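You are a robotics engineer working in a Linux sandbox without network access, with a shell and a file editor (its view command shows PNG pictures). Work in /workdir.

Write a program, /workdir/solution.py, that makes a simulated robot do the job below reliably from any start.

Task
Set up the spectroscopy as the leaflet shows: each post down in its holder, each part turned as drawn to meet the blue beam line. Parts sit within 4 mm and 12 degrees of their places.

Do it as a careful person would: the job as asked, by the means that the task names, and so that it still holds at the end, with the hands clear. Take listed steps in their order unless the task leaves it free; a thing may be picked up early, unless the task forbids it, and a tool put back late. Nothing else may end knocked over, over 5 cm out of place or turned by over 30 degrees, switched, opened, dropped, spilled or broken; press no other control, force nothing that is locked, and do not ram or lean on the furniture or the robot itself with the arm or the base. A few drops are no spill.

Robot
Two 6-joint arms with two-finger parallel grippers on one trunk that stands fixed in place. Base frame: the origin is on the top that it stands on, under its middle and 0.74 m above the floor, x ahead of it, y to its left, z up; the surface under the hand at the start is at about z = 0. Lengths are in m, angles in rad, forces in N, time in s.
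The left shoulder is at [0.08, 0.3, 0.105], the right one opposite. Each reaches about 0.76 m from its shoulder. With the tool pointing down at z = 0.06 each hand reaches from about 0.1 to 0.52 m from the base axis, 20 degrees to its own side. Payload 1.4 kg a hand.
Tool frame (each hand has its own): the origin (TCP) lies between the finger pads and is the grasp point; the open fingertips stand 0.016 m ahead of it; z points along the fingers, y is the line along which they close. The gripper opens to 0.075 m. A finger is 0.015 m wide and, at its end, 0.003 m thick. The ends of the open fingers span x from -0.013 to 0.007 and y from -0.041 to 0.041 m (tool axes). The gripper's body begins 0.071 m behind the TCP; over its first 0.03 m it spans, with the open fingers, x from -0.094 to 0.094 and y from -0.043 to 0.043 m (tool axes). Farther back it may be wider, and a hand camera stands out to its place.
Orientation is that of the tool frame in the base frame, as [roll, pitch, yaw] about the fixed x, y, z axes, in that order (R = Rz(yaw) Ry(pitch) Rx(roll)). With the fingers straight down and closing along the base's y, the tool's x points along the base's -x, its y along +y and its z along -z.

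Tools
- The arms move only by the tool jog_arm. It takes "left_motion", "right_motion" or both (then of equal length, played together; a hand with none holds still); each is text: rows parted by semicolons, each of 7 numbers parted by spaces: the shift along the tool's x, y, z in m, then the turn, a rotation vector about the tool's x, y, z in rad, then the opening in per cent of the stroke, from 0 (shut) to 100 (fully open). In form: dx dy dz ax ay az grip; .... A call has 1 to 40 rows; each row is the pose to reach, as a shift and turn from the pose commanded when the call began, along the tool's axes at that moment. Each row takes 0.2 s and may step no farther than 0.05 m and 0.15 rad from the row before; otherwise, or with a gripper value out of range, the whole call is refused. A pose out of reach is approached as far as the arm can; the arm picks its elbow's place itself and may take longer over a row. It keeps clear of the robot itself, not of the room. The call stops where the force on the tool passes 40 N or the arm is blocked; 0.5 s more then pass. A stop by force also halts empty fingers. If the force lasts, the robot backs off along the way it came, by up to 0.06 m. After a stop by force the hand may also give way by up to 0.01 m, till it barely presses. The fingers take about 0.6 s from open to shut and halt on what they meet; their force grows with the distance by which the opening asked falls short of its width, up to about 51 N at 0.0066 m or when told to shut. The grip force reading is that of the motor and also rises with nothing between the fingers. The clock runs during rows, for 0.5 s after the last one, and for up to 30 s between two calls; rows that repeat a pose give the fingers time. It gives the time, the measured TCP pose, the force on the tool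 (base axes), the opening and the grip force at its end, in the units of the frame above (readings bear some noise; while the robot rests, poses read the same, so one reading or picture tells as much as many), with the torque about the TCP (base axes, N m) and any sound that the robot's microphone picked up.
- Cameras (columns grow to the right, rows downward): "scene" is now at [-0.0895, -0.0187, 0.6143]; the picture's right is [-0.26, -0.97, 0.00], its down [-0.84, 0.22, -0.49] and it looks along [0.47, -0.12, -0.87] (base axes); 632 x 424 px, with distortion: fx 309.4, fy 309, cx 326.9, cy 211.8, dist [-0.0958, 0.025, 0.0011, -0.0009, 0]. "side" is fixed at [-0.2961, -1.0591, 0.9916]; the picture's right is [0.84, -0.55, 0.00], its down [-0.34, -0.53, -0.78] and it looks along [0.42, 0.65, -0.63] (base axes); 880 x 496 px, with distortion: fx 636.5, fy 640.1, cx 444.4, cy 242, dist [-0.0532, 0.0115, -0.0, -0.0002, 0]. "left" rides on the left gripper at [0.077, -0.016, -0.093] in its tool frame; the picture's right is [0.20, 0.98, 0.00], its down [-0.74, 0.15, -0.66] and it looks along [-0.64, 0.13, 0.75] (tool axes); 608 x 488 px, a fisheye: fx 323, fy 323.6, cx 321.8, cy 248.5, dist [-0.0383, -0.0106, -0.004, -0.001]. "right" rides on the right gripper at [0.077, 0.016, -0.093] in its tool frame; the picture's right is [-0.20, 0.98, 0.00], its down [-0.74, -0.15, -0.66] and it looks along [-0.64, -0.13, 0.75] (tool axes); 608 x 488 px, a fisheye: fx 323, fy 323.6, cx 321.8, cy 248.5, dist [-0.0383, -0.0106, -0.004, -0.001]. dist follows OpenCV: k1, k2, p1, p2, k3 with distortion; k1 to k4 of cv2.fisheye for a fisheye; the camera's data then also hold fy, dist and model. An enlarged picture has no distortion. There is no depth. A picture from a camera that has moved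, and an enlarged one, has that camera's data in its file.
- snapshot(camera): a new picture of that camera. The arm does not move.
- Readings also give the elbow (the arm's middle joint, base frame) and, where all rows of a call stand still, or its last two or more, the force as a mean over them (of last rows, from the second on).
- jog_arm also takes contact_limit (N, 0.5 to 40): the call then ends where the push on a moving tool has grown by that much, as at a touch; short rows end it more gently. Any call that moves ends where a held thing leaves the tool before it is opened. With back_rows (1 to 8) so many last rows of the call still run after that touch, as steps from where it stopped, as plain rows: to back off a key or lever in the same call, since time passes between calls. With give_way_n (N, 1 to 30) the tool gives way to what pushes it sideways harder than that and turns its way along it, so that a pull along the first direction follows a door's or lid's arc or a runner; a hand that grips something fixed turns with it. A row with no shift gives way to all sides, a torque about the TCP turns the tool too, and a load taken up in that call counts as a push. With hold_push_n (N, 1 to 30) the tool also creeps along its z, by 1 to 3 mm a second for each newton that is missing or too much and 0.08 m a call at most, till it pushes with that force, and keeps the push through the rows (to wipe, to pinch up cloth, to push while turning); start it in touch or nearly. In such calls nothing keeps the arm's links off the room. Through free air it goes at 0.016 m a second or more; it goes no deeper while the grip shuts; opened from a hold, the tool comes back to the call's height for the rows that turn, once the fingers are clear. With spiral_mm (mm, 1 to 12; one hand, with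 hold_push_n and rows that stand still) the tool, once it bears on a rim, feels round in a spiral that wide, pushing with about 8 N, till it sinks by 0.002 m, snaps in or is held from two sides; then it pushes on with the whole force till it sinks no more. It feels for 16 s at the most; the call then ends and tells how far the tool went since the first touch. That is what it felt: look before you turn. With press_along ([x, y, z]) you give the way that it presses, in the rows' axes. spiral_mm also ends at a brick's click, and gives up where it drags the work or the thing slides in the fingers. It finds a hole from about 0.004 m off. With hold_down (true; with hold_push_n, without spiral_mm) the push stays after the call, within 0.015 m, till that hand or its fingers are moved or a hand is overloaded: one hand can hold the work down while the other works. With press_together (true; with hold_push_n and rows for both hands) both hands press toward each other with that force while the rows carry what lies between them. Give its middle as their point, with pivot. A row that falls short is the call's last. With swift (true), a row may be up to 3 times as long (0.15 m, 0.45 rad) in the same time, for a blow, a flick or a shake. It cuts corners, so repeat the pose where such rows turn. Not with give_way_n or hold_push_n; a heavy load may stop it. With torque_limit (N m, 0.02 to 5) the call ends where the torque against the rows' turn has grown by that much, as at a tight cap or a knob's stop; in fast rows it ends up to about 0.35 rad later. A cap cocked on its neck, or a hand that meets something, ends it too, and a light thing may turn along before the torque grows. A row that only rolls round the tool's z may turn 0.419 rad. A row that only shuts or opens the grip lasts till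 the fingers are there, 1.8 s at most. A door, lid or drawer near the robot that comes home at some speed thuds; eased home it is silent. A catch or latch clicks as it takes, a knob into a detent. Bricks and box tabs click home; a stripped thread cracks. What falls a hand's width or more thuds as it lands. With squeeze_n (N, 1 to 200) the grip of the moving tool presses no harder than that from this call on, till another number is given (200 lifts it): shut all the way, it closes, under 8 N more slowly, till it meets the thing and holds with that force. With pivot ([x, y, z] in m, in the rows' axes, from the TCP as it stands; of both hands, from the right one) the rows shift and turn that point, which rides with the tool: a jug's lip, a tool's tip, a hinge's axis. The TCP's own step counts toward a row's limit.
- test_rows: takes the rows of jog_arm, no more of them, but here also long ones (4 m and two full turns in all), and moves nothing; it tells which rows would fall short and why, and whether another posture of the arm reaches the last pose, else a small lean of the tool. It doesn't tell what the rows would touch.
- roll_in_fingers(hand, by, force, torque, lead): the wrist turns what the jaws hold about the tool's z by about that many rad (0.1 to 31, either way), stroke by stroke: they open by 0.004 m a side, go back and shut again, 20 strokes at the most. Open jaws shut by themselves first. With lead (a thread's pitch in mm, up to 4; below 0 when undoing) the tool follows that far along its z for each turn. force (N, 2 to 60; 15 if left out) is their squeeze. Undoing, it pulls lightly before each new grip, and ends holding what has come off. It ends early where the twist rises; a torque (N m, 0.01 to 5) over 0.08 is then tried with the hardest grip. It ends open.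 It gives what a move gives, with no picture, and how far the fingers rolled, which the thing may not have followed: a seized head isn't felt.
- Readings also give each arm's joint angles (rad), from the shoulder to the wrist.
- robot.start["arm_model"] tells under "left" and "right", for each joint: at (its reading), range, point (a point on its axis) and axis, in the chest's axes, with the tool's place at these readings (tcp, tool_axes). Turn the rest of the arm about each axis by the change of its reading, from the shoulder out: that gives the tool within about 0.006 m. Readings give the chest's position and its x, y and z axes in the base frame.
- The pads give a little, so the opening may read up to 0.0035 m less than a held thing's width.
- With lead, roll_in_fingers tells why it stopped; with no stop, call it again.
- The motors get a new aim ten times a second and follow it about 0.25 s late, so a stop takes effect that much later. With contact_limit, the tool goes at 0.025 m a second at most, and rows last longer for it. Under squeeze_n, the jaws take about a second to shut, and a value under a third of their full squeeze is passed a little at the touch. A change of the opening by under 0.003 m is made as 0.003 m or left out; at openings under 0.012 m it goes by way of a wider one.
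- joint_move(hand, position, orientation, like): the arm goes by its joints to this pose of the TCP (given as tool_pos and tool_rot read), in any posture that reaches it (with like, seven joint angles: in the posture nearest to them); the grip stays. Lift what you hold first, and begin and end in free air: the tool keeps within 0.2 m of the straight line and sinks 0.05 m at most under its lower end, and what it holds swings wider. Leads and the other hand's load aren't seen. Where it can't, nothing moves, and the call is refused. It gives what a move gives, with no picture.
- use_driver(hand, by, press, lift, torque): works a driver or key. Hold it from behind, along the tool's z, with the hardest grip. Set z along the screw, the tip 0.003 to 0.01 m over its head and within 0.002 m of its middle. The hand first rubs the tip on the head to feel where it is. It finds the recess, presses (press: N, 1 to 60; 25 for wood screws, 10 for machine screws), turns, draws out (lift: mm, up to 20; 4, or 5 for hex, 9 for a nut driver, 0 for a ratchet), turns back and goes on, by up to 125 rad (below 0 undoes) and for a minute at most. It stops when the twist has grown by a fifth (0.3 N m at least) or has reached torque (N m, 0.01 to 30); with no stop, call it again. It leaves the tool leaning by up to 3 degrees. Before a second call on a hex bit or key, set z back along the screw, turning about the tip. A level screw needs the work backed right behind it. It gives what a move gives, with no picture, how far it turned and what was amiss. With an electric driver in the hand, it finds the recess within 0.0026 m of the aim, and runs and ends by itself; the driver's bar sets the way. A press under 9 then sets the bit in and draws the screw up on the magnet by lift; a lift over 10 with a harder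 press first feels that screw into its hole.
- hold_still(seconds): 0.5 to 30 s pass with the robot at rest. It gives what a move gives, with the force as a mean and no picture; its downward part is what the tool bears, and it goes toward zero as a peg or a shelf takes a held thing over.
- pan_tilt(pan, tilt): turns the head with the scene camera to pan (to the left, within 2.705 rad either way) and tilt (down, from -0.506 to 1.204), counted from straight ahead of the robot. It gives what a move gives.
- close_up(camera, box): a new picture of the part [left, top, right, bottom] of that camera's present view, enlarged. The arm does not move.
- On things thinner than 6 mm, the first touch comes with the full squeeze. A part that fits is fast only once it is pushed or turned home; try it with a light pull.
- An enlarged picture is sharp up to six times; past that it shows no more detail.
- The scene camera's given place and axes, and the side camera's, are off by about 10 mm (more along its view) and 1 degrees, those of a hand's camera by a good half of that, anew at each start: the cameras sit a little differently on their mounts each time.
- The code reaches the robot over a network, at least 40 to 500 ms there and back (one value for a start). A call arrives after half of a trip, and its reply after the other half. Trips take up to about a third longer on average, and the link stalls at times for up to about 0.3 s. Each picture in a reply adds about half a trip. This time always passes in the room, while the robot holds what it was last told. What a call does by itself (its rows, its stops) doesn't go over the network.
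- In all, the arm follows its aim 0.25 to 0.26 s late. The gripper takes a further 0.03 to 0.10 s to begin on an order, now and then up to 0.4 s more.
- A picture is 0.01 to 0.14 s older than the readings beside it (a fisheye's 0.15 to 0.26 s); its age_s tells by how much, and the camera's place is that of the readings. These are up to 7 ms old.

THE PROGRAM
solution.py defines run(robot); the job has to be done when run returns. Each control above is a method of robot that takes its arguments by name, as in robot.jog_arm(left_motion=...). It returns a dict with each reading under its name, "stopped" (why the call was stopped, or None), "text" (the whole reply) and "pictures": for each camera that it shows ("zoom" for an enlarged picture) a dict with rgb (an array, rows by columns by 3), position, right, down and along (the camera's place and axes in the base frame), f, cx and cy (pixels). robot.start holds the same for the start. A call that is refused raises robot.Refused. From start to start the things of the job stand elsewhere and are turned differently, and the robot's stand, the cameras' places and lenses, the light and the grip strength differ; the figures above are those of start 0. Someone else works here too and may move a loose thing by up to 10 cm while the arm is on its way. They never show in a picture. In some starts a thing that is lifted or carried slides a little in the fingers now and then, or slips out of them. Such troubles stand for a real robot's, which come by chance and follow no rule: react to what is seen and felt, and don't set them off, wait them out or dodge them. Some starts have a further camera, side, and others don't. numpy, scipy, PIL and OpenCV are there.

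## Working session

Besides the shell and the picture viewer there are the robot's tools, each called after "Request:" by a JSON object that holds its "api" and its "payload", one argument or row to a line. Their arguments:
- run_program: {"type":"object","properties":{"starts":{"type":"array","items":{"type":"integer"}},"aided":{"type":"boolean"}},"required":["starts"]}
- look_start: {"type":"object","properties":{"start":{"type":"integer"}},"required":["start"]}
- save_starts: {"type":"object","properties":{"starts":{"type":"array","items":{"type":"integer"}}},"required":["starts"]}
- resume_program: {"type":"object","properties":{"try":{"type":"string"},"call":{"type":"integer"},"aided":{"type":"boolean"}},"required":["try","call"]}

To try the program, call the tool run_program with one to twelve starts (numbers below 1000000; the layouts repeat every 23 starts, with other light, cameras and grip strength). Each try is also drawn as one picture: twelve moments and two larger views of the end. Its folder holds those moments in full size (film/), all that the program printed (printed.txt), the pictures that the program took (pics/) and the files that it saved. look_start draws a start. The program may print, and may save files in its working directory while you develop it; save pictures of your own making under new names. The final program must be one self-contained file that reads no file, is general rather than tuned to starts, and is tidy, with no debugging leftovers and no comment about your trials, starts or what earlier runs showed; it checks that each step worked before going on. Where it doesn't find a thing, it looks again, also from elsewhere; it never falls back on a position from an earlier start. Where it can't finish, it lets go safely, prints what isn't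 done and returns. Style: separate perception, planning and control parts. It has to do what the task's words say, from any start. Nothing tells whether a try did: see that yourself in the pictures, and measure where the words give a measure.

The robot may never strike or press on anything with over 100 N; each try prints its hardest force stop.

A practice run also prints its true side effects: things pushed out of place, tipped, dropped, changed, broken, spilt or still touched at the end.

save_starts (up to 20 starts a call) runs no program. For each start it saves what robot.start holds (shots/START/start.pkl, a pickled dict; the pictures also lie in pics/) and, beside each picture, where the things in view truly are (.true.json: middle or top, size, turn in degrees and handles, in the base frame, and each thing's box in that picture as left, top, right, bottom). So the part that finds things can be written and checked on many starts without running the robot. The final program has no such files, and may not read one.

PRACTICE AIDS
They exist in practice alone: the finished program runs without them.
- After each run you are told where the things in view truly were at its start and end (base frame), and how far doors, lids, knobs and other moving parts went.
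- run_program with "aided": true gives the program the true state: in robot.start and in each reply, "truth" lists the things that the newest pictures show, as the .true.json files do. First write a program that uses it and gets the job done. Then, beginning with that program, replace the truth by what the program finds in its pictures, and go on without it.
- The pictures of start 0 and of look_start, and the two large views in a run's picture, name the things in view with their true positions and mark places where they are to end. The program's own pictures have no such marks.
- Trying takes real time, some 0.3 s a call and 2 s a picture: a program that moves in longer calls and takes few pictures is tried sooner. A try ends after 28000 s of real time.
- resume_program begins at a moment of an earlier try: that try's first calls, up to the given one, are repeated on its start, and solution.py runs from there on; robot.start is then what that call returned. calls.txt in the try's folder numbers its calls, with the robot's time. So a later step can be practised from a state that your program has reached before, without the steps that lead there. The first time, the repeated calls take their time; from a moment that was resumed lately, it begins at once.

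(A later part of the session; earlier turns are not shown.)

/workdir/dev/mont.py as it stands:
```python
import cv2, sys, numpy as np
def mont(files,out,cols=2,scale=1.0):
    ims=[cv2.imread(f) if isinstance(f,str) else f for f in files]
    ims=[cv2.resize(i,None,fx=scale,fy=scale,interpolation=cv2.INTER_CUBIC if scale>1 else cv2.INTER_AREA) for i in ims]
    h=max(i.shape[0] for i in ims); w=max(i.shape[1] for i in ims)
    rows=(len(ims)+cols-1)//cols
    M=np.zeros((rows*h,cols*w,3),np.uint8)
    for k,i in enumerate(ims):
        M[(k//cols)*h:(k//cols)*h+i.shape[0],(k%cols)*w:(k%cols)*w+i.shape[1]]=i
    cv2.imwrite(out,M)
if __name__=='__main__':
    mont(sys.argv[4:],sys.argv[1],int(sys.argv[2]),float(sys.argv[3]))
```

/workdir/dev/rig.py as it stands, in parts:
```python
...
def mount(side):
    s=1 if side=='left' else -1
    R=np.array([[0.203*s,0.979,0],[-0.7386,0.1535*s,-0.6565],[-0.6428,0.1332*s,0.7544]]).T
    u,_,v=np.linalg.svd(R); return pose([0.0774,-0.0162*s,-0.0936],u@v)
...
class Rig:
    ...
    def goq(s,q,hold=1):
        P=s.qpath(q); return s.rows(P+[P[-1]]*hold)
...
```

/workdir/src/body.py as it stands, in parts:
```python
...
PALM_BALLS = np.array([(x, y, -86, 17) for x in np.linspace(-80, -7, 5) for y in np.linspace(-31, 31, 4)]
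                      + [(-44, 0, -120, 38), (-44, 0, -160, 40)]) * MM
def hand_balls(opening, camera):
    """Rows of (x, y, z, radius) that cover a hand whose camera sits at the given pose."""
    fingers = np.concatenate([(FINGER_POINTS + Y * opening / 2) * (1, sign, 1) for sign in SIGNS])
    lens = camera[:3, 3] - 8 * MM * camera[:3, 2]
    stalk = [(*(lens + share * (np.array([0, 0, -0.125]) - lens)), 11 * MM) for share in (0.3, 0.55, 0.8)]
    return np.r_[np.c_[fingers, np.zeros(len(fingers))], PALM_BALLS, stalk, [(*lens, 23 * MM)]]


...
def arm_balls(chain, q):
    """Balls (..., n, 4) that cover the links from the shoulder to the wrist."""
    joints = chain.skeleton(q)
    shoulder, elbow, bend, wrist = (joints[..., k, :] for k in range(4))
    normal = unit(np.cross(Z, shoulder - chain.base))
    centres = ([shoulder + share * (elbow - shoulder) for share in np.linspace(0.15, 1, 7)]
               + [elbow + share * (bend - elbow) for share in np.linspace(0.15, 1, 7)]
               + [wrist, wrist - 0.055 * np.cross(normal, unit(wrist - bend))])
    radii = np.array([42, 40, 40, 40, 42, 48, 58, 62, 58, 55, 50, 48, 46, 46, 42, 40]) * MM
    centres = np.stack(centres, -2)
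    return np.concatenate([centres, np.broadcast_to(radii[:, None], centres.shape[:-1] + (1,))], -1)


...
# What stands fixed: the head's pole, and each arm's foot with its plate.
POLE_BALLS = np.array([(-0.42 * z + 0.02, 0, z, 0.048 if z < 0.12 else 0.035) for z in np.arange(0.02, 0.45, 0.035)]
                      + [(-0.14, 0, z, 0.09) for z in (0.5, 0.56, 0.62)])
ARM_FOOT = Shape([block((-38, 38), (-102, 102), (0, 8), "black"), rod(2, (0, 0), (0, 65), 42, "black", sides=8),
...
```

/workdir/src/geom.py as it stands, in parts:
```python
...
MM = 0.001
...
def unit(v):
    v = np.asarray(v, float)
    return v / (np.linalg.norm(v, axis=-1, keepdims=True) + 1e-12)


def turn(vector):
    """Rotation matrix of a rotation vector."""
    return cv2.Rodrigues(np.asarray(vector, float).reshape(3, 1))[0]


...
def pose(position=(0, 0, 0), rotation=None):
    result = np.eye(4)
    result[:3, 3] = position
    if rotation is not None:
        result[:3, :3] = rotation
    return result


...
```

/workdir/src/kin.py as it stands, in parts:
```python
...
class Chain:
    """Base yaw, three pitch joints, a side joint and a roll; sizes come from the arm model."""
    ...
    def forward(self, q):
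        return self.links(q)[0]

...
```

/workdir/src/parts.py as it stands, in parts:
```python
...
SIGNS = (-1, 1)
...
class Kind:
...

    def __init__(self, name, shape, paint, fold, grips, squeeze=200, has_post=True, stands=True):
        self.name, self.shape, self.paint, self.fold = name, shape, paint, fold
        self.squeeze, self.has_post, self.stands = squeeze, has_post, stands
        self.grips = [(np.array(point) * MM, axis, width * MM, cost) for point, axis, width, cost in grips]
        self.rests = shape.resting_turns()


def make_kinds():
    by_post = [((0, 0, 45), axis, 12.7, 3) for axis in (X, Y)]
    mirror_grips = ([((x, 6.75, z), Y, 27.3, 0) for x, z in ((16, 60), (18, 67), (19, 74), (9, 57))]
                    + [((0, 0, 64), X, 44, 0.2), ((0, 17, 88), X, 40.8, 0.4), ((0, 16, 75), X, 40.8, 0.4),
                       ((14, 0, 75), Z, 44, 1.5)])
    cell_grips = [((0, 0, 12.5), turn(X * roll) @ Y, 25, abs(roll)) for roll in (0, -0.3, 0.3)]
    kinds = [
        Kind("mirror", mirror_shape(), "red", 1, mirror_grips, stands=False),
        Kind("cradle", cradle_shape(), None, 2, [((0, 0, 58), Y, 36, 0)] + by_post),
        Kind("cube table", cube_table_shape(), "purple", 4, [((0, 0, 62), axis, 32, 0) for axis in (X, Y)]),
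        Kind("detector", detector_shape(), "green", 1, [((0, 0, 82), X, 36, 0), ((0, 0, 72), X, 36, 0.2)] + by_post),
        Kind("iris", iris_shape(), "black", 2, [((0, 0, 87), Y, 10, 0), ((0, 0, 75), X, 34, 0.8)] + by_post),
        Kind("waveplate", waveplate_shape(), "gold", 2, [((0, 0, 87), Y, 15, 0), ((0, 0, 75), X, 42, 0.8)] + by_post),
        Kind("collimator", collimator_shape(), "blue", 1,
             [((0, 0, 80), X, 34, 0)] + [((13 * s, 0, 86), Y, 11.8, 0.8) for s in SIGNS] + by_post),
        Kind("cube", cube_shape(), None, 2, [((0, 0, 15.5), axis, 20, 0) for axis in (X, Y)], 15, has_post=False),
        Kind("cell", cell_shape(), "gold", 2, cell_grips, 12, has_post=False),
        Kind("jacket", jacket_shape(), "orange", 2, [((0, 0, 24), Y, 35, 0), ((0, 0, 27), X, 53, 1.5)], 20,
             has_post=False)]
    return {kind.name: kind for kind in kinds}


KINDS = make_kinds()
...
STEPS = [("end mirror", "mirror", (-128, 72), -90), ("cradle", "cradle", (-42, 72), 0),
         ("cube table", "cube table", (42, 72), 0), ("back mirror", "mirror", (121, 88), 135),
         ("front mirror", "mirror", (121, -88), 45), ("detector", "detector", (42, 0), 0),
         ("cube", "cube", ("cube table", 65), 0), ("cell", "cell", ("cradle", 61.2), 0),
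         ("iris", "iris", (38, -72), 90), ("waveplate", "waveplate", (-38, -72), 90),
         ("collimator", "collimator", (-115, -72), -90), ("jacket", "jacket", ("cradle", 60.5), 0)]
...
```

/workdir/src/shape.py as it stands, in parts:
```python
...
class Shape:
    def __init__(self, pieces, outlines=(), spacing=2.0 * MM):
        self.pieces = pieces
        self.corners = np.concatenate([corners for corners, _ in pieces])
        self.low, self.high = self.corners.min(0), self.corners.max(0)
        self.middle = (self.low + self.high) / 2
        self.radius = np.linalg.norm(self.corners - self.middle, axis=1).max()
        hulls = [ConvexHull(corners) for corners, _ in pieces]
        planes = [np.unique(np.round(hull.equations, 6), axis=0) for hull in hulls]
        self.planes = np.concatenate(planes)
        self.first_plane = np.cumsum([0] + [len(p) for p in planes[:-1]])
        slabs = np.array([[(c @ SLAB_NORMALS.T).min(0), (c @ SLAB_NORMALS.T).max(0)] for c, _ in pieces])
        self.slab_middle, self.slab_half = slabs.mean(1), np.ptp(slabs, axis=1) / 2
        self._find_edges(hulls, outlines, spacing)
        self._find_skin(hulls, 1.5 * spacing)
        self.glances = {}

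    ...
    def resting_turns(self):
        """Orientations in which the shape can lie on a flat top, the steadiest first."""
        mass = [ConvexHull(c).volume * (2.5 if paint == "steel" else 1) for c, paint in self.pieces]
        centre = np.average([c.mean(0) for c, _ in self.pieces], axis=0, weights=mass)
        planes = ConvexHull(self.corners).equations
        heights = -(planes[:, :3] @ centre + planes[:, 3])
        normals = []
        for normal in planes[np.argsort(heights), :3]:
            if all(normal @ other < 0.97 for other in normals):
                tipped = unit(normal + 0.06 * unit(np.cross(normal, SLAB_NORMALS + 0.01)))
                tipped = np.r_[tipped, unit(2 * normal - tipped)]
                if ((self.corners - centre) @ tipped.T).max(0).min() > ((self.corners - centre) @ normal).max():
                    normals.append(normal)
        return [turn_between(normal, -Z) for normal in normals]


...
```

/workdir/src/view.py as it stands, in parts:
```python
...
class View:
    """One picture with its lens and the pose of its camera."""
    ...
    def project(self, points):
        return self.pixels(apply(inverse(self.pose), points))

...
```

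View /workdir/pics/f.png

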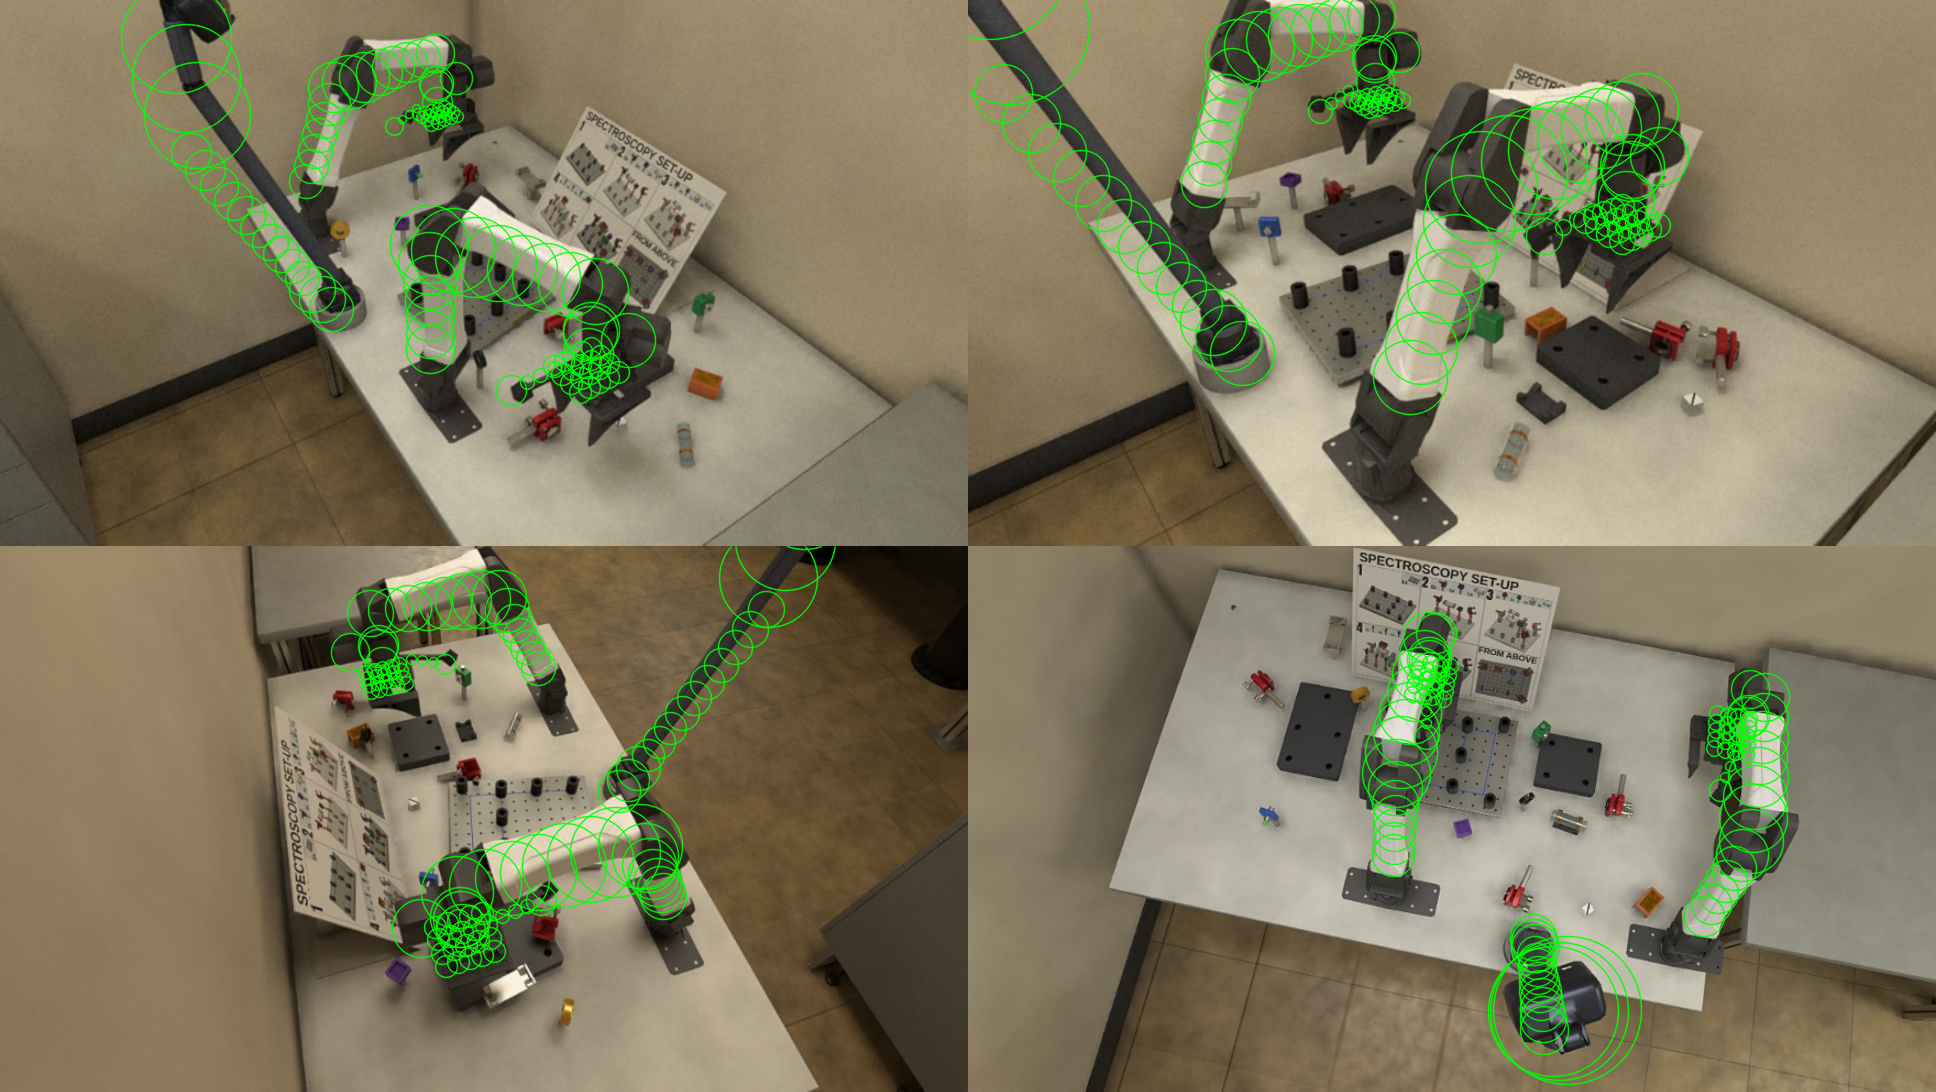

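```bash
cd /workdir; df -h . | tail -1; python - <<'E'
s=open('src/body.py').read()
s=s.replace("""    centres = ([shoulder + share * (elbow - shoulder) for share in np.linspace(0.15, 1, 7)]
               + [elbow + share * (bend - elbow) for share in np.linspace(0.15, 1, 7)]
""","""    crank = elbow - 0.058 * np.cross(normal, unit(bend - elbow))
    centres = ([shoulder + share * (elbow - shoulder) for share in np.linspace(0.15, 1, 7)]
               + [crank + share * (bend - crank) for share in np.linspace(0.1, 1, 7)]
""").replace("[42, 40, 40, 40, 42, 48, 58, 62, 58, 55, 50, 48, 46, 46, 42, 40]","[42, 40, 40, 40, 42, 46, 52, 50, 44, 40, 40, 40, 42, 46, 42, 42]")
s=s.replace("-0.42 * z + 0.02","0.01 - 0.3 * z").replace("(-0.14, 0, z, 0.09)","(-0.13, 0, z, 0.09)")
s=s.replace("""    return np.r_[np.c_[fingers, np.zeros(len(fingers))], PALM_BALLS, stalk, [(*lens, 23 * MM)]]""","""    slides = [(x, sign * (opening / 2 + 0.014), -0.076, 0.014) for x in np.linspace(-0.083, -0.005, 5) for sign in SIGNS]
    return np.r_[np.c_[fingers, np.zeros(len(fingers))], slides, PALM_BALLS, stalk, [(*lens, 23 * MM)]]""")
open('src/body.py','w').write(s)
s=open('src/shape.py').read()
s=s.replace("""        mass = [ConvexHull(c).volume * (2.5 if paint == "steel" else 1) for c, paint in self.pieces]
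        centre = np.average([c.mean(0) for c, _ in self.pieces], axis=0, weights=mass)
""","""        centre = self.centre_of_mass
""").replace("normal + 0.06 * unit","normal + 0.2 * unit")
s=s.replace("""        planes = [np.unique(""","""        self.centre_of_mass = np.average([c.mean(0) for c, _ in pieces], axis=0, weights=[h.volume for h in hulls])
        planes = [np.unique(""")
open('src/shape.py','w').write(s)
s=open('src/parts.py').read()
s=s.replace("squeeze=200, has_post=True, stands=True):","squeeze=200, has_post=True, stands=True, rests=None):")
s=s.replace("""        self.rests = shape.resting_turns()
""","""        self.symmetries = [pose(rotation=turn(Z * k * 2 * np.pi / fold)) for k in range(fold)]
        self.usual_rests = rests or [np.eye(3)]
        self.other_rests = []
        for rest in shape.resting_turns() if name != "cell" else [turn(Y * np.pi / 2)]:
            if all(rest[2] @ (other @ twin[:3, :3])[2] < 0.97
                   for other in self.usual_rests + self.other_rests for twin in self.symmetries):
                self.other_rests.append(rest)
""")
s=s.replace("mirror_grips, stands=False),","mirror_grips, stands=False,\n             rests=[turn(-Y * np.pi / 2), np.eye(3), turn(-X * np.pi / 2)]),")
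open('src/parts.py','w').write(s)
E
cat > solution.py <<'E'
import sys; sys.path[:0]=['/workdir/dev','/workdir/src']
from rig import *
import pickle
PARK=np.array([0,-0.9,1.2,1.2,1.57,0])
def box(v,P):
    u=v.project(P); lo,hi=u.min(0),u.max(0); c=(lo+hi)/2; w=max(hi[0]-lo[0],(hi[1]-lo[1])*632/424)/2; h=np.array([w,w*424/632]); h=h*min(1,315/w)
    c=np.clip(c,h,np.array(v.size)-h); return [int(x) for x in np.r_[c-h,c+h]]
def run(robot):
    A={h:Rig(robot,h) for h in('left','right')}; out=[]
    for h,a in A.items():
        a.goq(a.q-[0,0.5,0,0,0,0],hold=0); a.goq(PARK,hold=0)
    def keep(tag,r,k):
        p=dict(r['pictures'][k]); p['rgb']=cv2.imencode('.png',p['rgb'])[1]; out.append((tag,p,r.get('truth'))); return View(r['pictures'][k])
    for y,pan in((0,0),(.32,.5),(.64,.9),(-.32,-.5),(-.64,-.9)):
        robot.pan_tilt(pan=pan,tilt=1.0); v=keep(('full',y),robot.snapshot(camera='scene'),'scene')
        for x in(.12,.34,.56):
            P=np.array([[x+a*.13,y+b*.19,z] for a in(-1,1) for b in(-1,1) for z in(0,.1)])
            keep(('tile',x,y),robot.close_up(camera='scene',box=box(v,P)),'zoom')
    pickle.dump(out,open('z.pkl','wb'))
E
export OMP_NUM_THREADS=1; python - <<'E'
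import sys; sys.path[:0]=['/workdir/dev','/workdir/src']
from body import *
for k in KINDS.values(): print(k.name,[list(map(float,R[2].round(2))) for R in k.other_rests])
E
```

```text
/dev/vda        252G  2.1G   80G   3% /
mirror [[-0.99, -0.12, 0.0], [-0.17, -0.94, 0.29], [-0.67, -0.74, 0.0], [-0.33, 0.89, 0.33], [0.64, 0.42, -0.64], [0.06, 0.0, -1.0]]
cradle [[0.0, -0.98, 0.21], [-0.0, 0.0, -1.0], [-0.83, 0.0, 0.55]]
cube table [[0.98, 0.0, 0.17], [-0.0, 0.0, -1.0]]
detector [[0.0, 1.0, 0.0], [0.0, -1.0, 0.0], [-1.0, 0.0, 0.0], [1.0, 0.0, 0.0], [-0.0, 0.0, -1.0]]
iris [[0.0, -1.0, 0.0], [0.5, -0.86, 0.09], [0.99, 0.0, 0.14], [0.86, -0.49, 0.15]]
waveplate [[0.0, -1.0, 0.0], [0.98, 0.0, 0.2]]
collimator [[0.6, -0.79, 0.13], [-0.6, -0.79, 0.13], [0.0, -0.99, 0.14], [-0.77, 0.62, 0.17], [0.77, 0.62, 0.17], [0.98, 0.0, 0.18], [-0.98, 0.0, 0.18], [0.0, 0.54, -0.84], [-0.0, 0.0, -1.0]]
cube [[1.0, 0.0, 0.0], [0.0, -1.0, 0.0], [-0.0, 0.0, -1.0]]
cell [[-1.0, 0.0, 0.0]]
jacket [[-0.0, 0.0, -1.0], [0.0, 1.0, 0.0], [-1.0, 0.0, 0.0]]
```

Request:
{"api": "run_program", "payload": {
  "starts": [13,14],
  "aided": true
}}

```text
start 13: the program ran to its end; ended at 22 s after 29 calls; force stops 0; side effects: none; picture: runs/010_start13/film.png
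truly, at the start (base frame, m): spectroscopy breadboard middle [0.31, -0.243, 0.028], turned -92.0 degrees; cell cradle middle [0.204, 0.074, 0.036], turned 127.0 degrees; red mirror middle [0.478, 0.182, 0.022], turned 94.0 degrees; cube table middle [0.49, 0.076, 0.035], turned 145.0 degrees; red mirror middle [0.161, -0.575, 0.022], turned -3.0 degrees; green detector middle [0.55, -0.637, 0.053], turned 15.0 degrees; blue collimator middle [0.083, -0.104, 0.046], turned -100.0 degrees; gold waveplate middle [0.437, -0.053, 0.048], turned 104.0 degrees; black iris middle [0.151, -0.413, 0.051], turned -33.0 degrees; red mirror middle [0.334, -0.383, 0.046], turned -179.0 degrees; polarising cube middle [0.301, -0.639, 0.01], turned -2.0 degrees; vapour cell middle [0.516, -0.549, 0.013], turned 94.0 degrees; heater jacket middle [0.381, -0.672, 0.016], turned -30.0 degrees; spectroscopy leaflet middle [0.611, -0.201, 0.133], turned -95.0 degrees; optics stand middle [0.408, -0.517, 0.013], turned -90.0 degrees; optics stand middle [0.375, 0.035, 0.013], turned -90.0 degrees
truly, at the end (base frame, m): spectroscopy breadboard middle [0.31, -0.243, 0.028], turned -92.0 degrees; cell cradle middle [0.204, 0.074, 0.036], turned 127.0 degrees; red mirror middle [0.478, 0.182, 0.022], turned 94.0 degrees; cube table middle [0.49, 0.076, 0.035], turned 145.0 degrees; red mirror middle [0.161, -0.575, 0.022], turned -3.0 degrees; green detector middle [0.55, -0.637, 0.053], turned 15.0 degrees; blue collimator middle [0.083, -0.104, 0.046], turned -100.0 degrees; gold waveplate middle [0.437, -0.053, 0.048], turned 104.0 degrees; black iris middle [0.151, -0.413, 0.051], turned -33.0 degrees; red mirror middle [0.334, -0.383, 0.046], turned -179.0 degrees; polarising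 cube middle [0.301, -0.639, 0.01], turned -2.0 degrees; vapour cell middle [0.516, -0.549, 0.013], turned 94.0 degrees; heater jacket middle [0.381, -0.672, 0.016], turned -30.0 degrees
!! None ["left hand out of reach, approached as far as the arm can: row 6 (row 6: the arm can't take that pose from this posture; short by 0.007 m and 0.017 rad)"]

start 14: the program ran to its end; ended at 31 s after 29 calls; force stops 0; side effects: none; picture: runs/010_start14/film.png
truly, at the start (base frame, m): spectroscopy breadboard middle [0.243, 0.077, 0.028], turned -91.0 degrees; cell cradle middle [0.214, 0.324, 0.036], turned -160.0 degrees; red mirror middle [0.592, 0.344, 0.022], turned -11.0 degrees; cube table middle [0.38, 0.488, 0.035], turned 96.0 degrees; red mirror middle [0.198, -0.253, 0.022], turned -30.0 degrees; green detector middle [0.324, -0.436, 0.053], turned 8.0 degrees; blue collimator middle [0.268, 0.459, 0.046], turned -103.0 degrees; gold waveplate middle [0.406, 0.158, 0.048], turned 106.0 degrees; black iris middle [0.433, -0.352, 0.051], turned 161.0 degrees; red mirror middle [0.54, -0.246, 0.026], turned 64.0 degrees; polarising cube middle [0.416, -0.066, 0.01], turned -3.0 degrees; vapour cell middle [0.434, 0.042, 0.013], turned 85.0 degrees; heater jacket middle [0.207, -0.131, 0.016], turned 150.0 degrees; optics stand middle [0.375, 0.335, 0.013], turned -90.0 degrees; optics stand middle [0.408, -0.217, 0.013], turned -90.0 degrees; cell rest middle [0.29, -0.225, 0.007], turned -90.0 degrees
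truly, at the end (base frame, m): spectroscopy breadboard middle [0.243, 0.077, 0.028], turned -91.0 degrees; cell cradle middle [0.214, 0.324, 0.036], turned -160.0 degrees; red mirror middle [0.592, 0.344, 0.022], turned -11.0 degrees; cube table middle [0.38, 0.488, 0.035], turned 96.0 degrees; red mirror middle [0.198, -0.253, 0.022], turned -30.0 degrees; green detector middle [0.324, -0.436, 0.053], turned 8.0 degrees; blue collimator middle [0.268, 0.459, 0.046], turned -103.0 degrees; gold waveplate middle [0.406, 0.158, 0.048], turned 106.0 degrees; black iris middle [0.433, -0.352, 0.051], turned 161.0 degrees; red mirror middle [0.54, -0.246, 0.026], turned 64.0 degrees; polarising cube middle [0.416, -0.066, 0.01], turned -3.0 degrees; vapour cell middle [0.434, 0.042, 0.013], turned 85.0 degrees; heater jacket middle [0.207, -0.131, 0.016], turned 150.0 degrees
```

```bash
cd /workdir; export OMP_NUM_THREADS=1; cat > dev/load.py <<'E'
import sys,pickle,glob; sys.path[:0]=['/workdir/dev','/workdir/src']
import cv2,numpy as np
from mont import mont
np.set_printoptions(precision=2,suppress=True,linewidth=170)
def survey(s):
    f=sorted(glob.glob(f'/workdir/runs/01[0-3]_start{s}/z.pkl'))[-1]; out=pickle.load(open(f,'rb'))
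    for t,p,_ in out: p['rgb']=cv2.imdecode(p['rgb'],1)
    return out
E
cat > /tmp/a.py <<'E'
import sys; sys.path[:0]=['/workdir/dev']
from load import *
o=survey(13); print([(t,p['f']) for t,p,_ in o])
mont([p['rgb'][...,::-1] for t,p,_ in o[:4]+o[12:]]+[p['rgb'][...,::-1] for t,p,_ in survey(14)[4:8]],'pics/f.png',4,0.75)
E
python /tmp/a.py
```

```text
[(('full', 0), 322.2), (('tile', 0.12, 0), 779.7), (('tile', 0.34, 0), 974.2), (('tile', 0.56, 0), 1148.1), (('full', 0.32), 322.2), (('tile', 0.12, 0.32), 642.7), (('tile', 0.34, 0.32), 827.7), (('tile', 0.56, 0.32), 998.3), (('full', 0.64), 322.2), (('tile', 0.12, 0.64), 816.0), (('tile', 0.34, 0.64), 941.0), (('tile', 0.56, 0.64), 1043.7), (('full', -0.32), 322.2), (('tile', 0.12, -0.32), 641.3), (('tile', 0.34, -0.32), 826.4), (('tile', 0.56, -0.32), 1000.3), (('full', -0.64), 322.2), (('tile', 0.12, -0.64), 809.3), (('tile', 0.34, -0.64), 941.6), (('tile', 0.56, -0.64), 1046.6)]
```

View /workdir/pics/f.png

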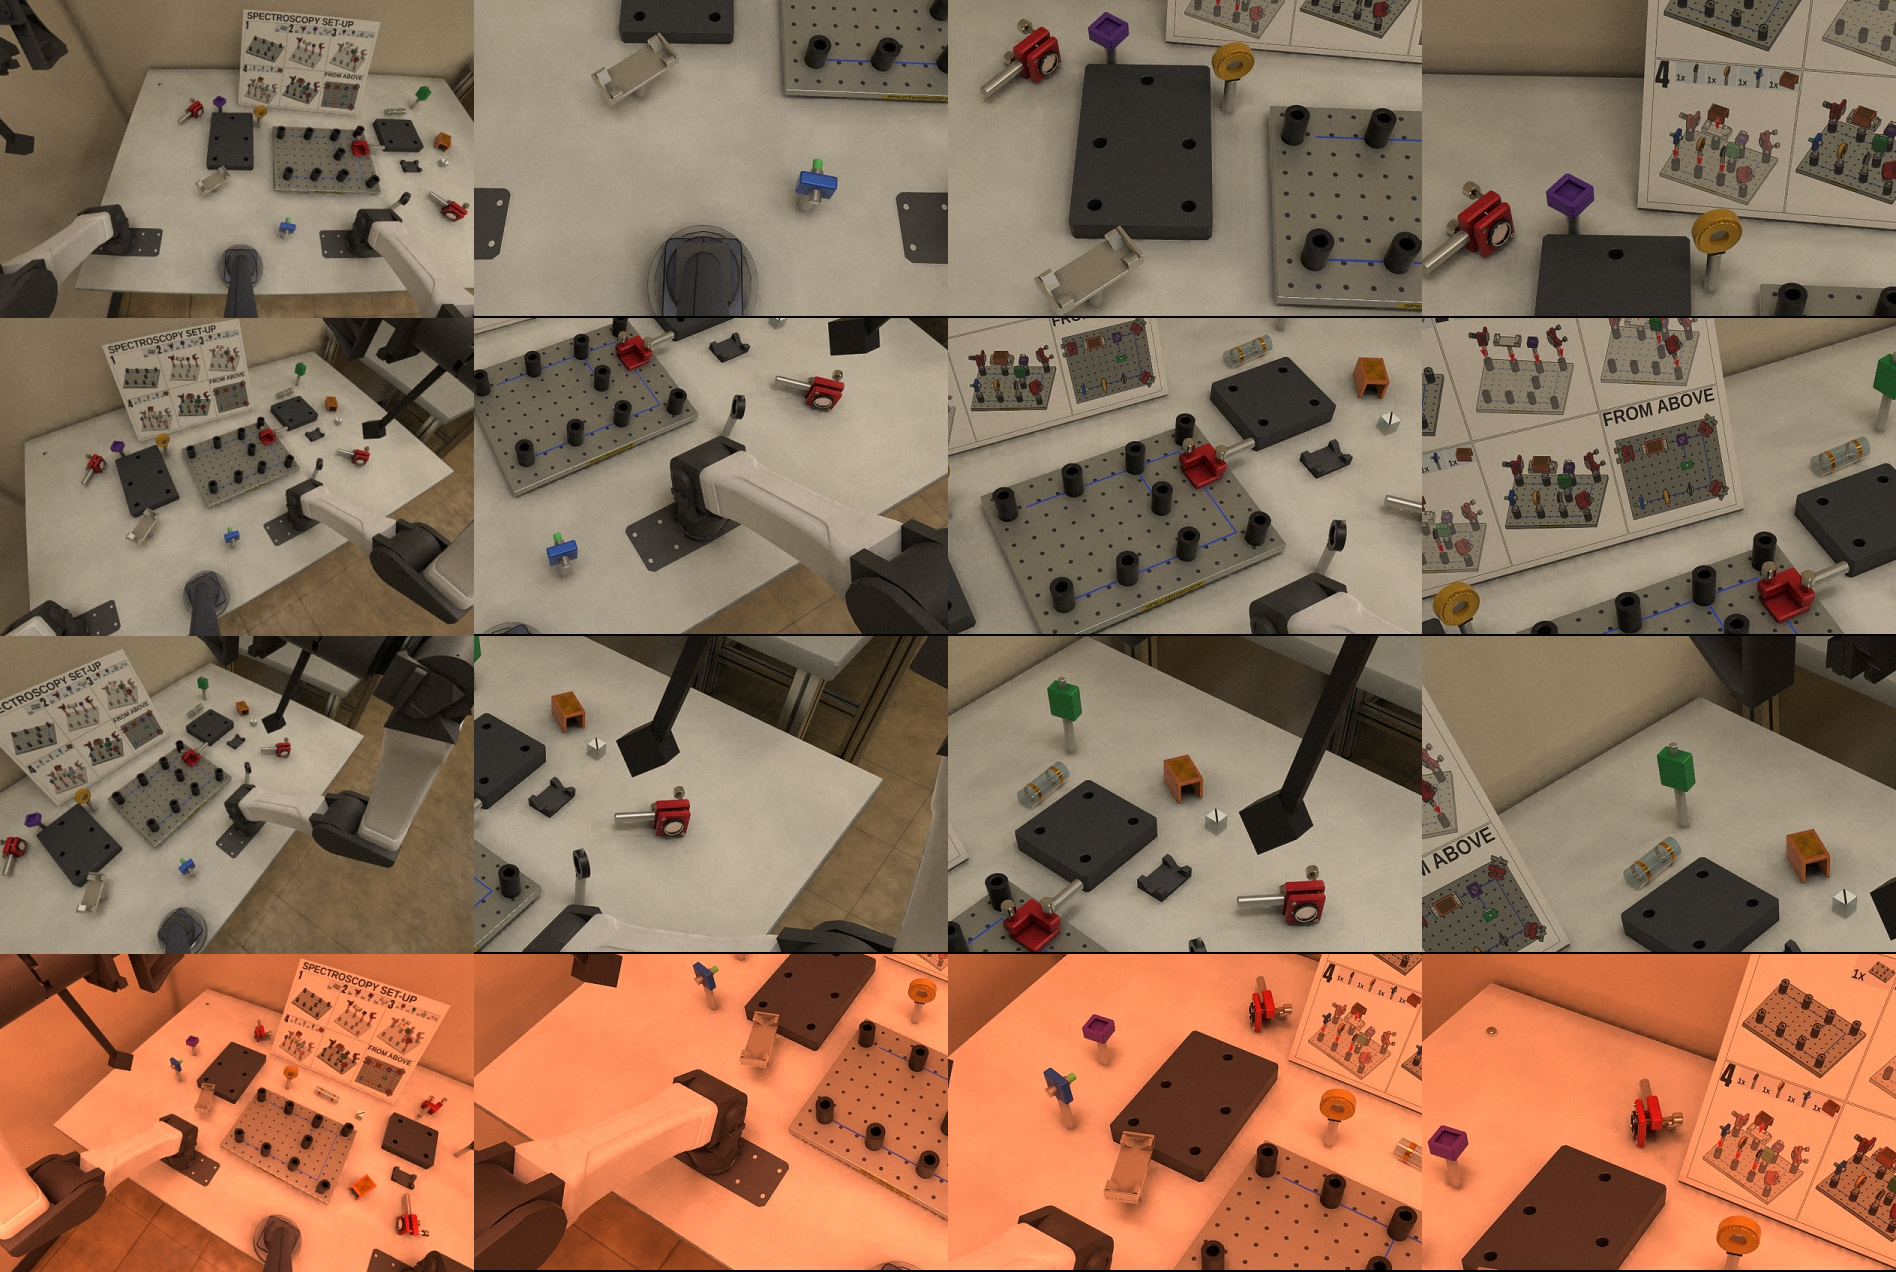

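```bash
cd /workdir; export OMP_NUM_THREADS=1; python - <<'E'
import sys,pickle; sys.path[:0]=['/workdir/dev','/workdir/src']
from rig import *
st=pickle.load(open('shots/3/start.pkl','rb'))
for h in('left','right'):
    ch=Chain(st['arm_model'][h],np.array(st['chest position']))
    for r in(1.5,-1.5): T=ch.forward(np.array([0,-0.9,1.15,1.1,1.57,r])); print(h,r,ch.sense,T[:3,3].round(2),(T@mount(h))[:3,3].round(2))
E
```

```text
left 1.5 -1.0 [0.11 0.26 0.57] [0.02 0.18 0.56]
left -1.5 -1.0 [0.11 0.34 0.57] [0.02 0.42 0.53]
right 1.5 1.0 [ 0.11 -0.26  0.57] [ 0.02 -0.18  0.56]
right -1.5 1.0 [ 0.11 -0.34  0.57] [ 0.02 -0.42  0.53]
```

```bash
cd /workdir; sed -i 's/PARK=np.array(\[0,-0.9,1.2,1.2,1.57,0\])/PARK=np.array([0,-0.8,1.25,1.1,1.57,-1.3])/' solution.py; cp solution.py dev/collect_survey.py
```

```text
(no output)
```

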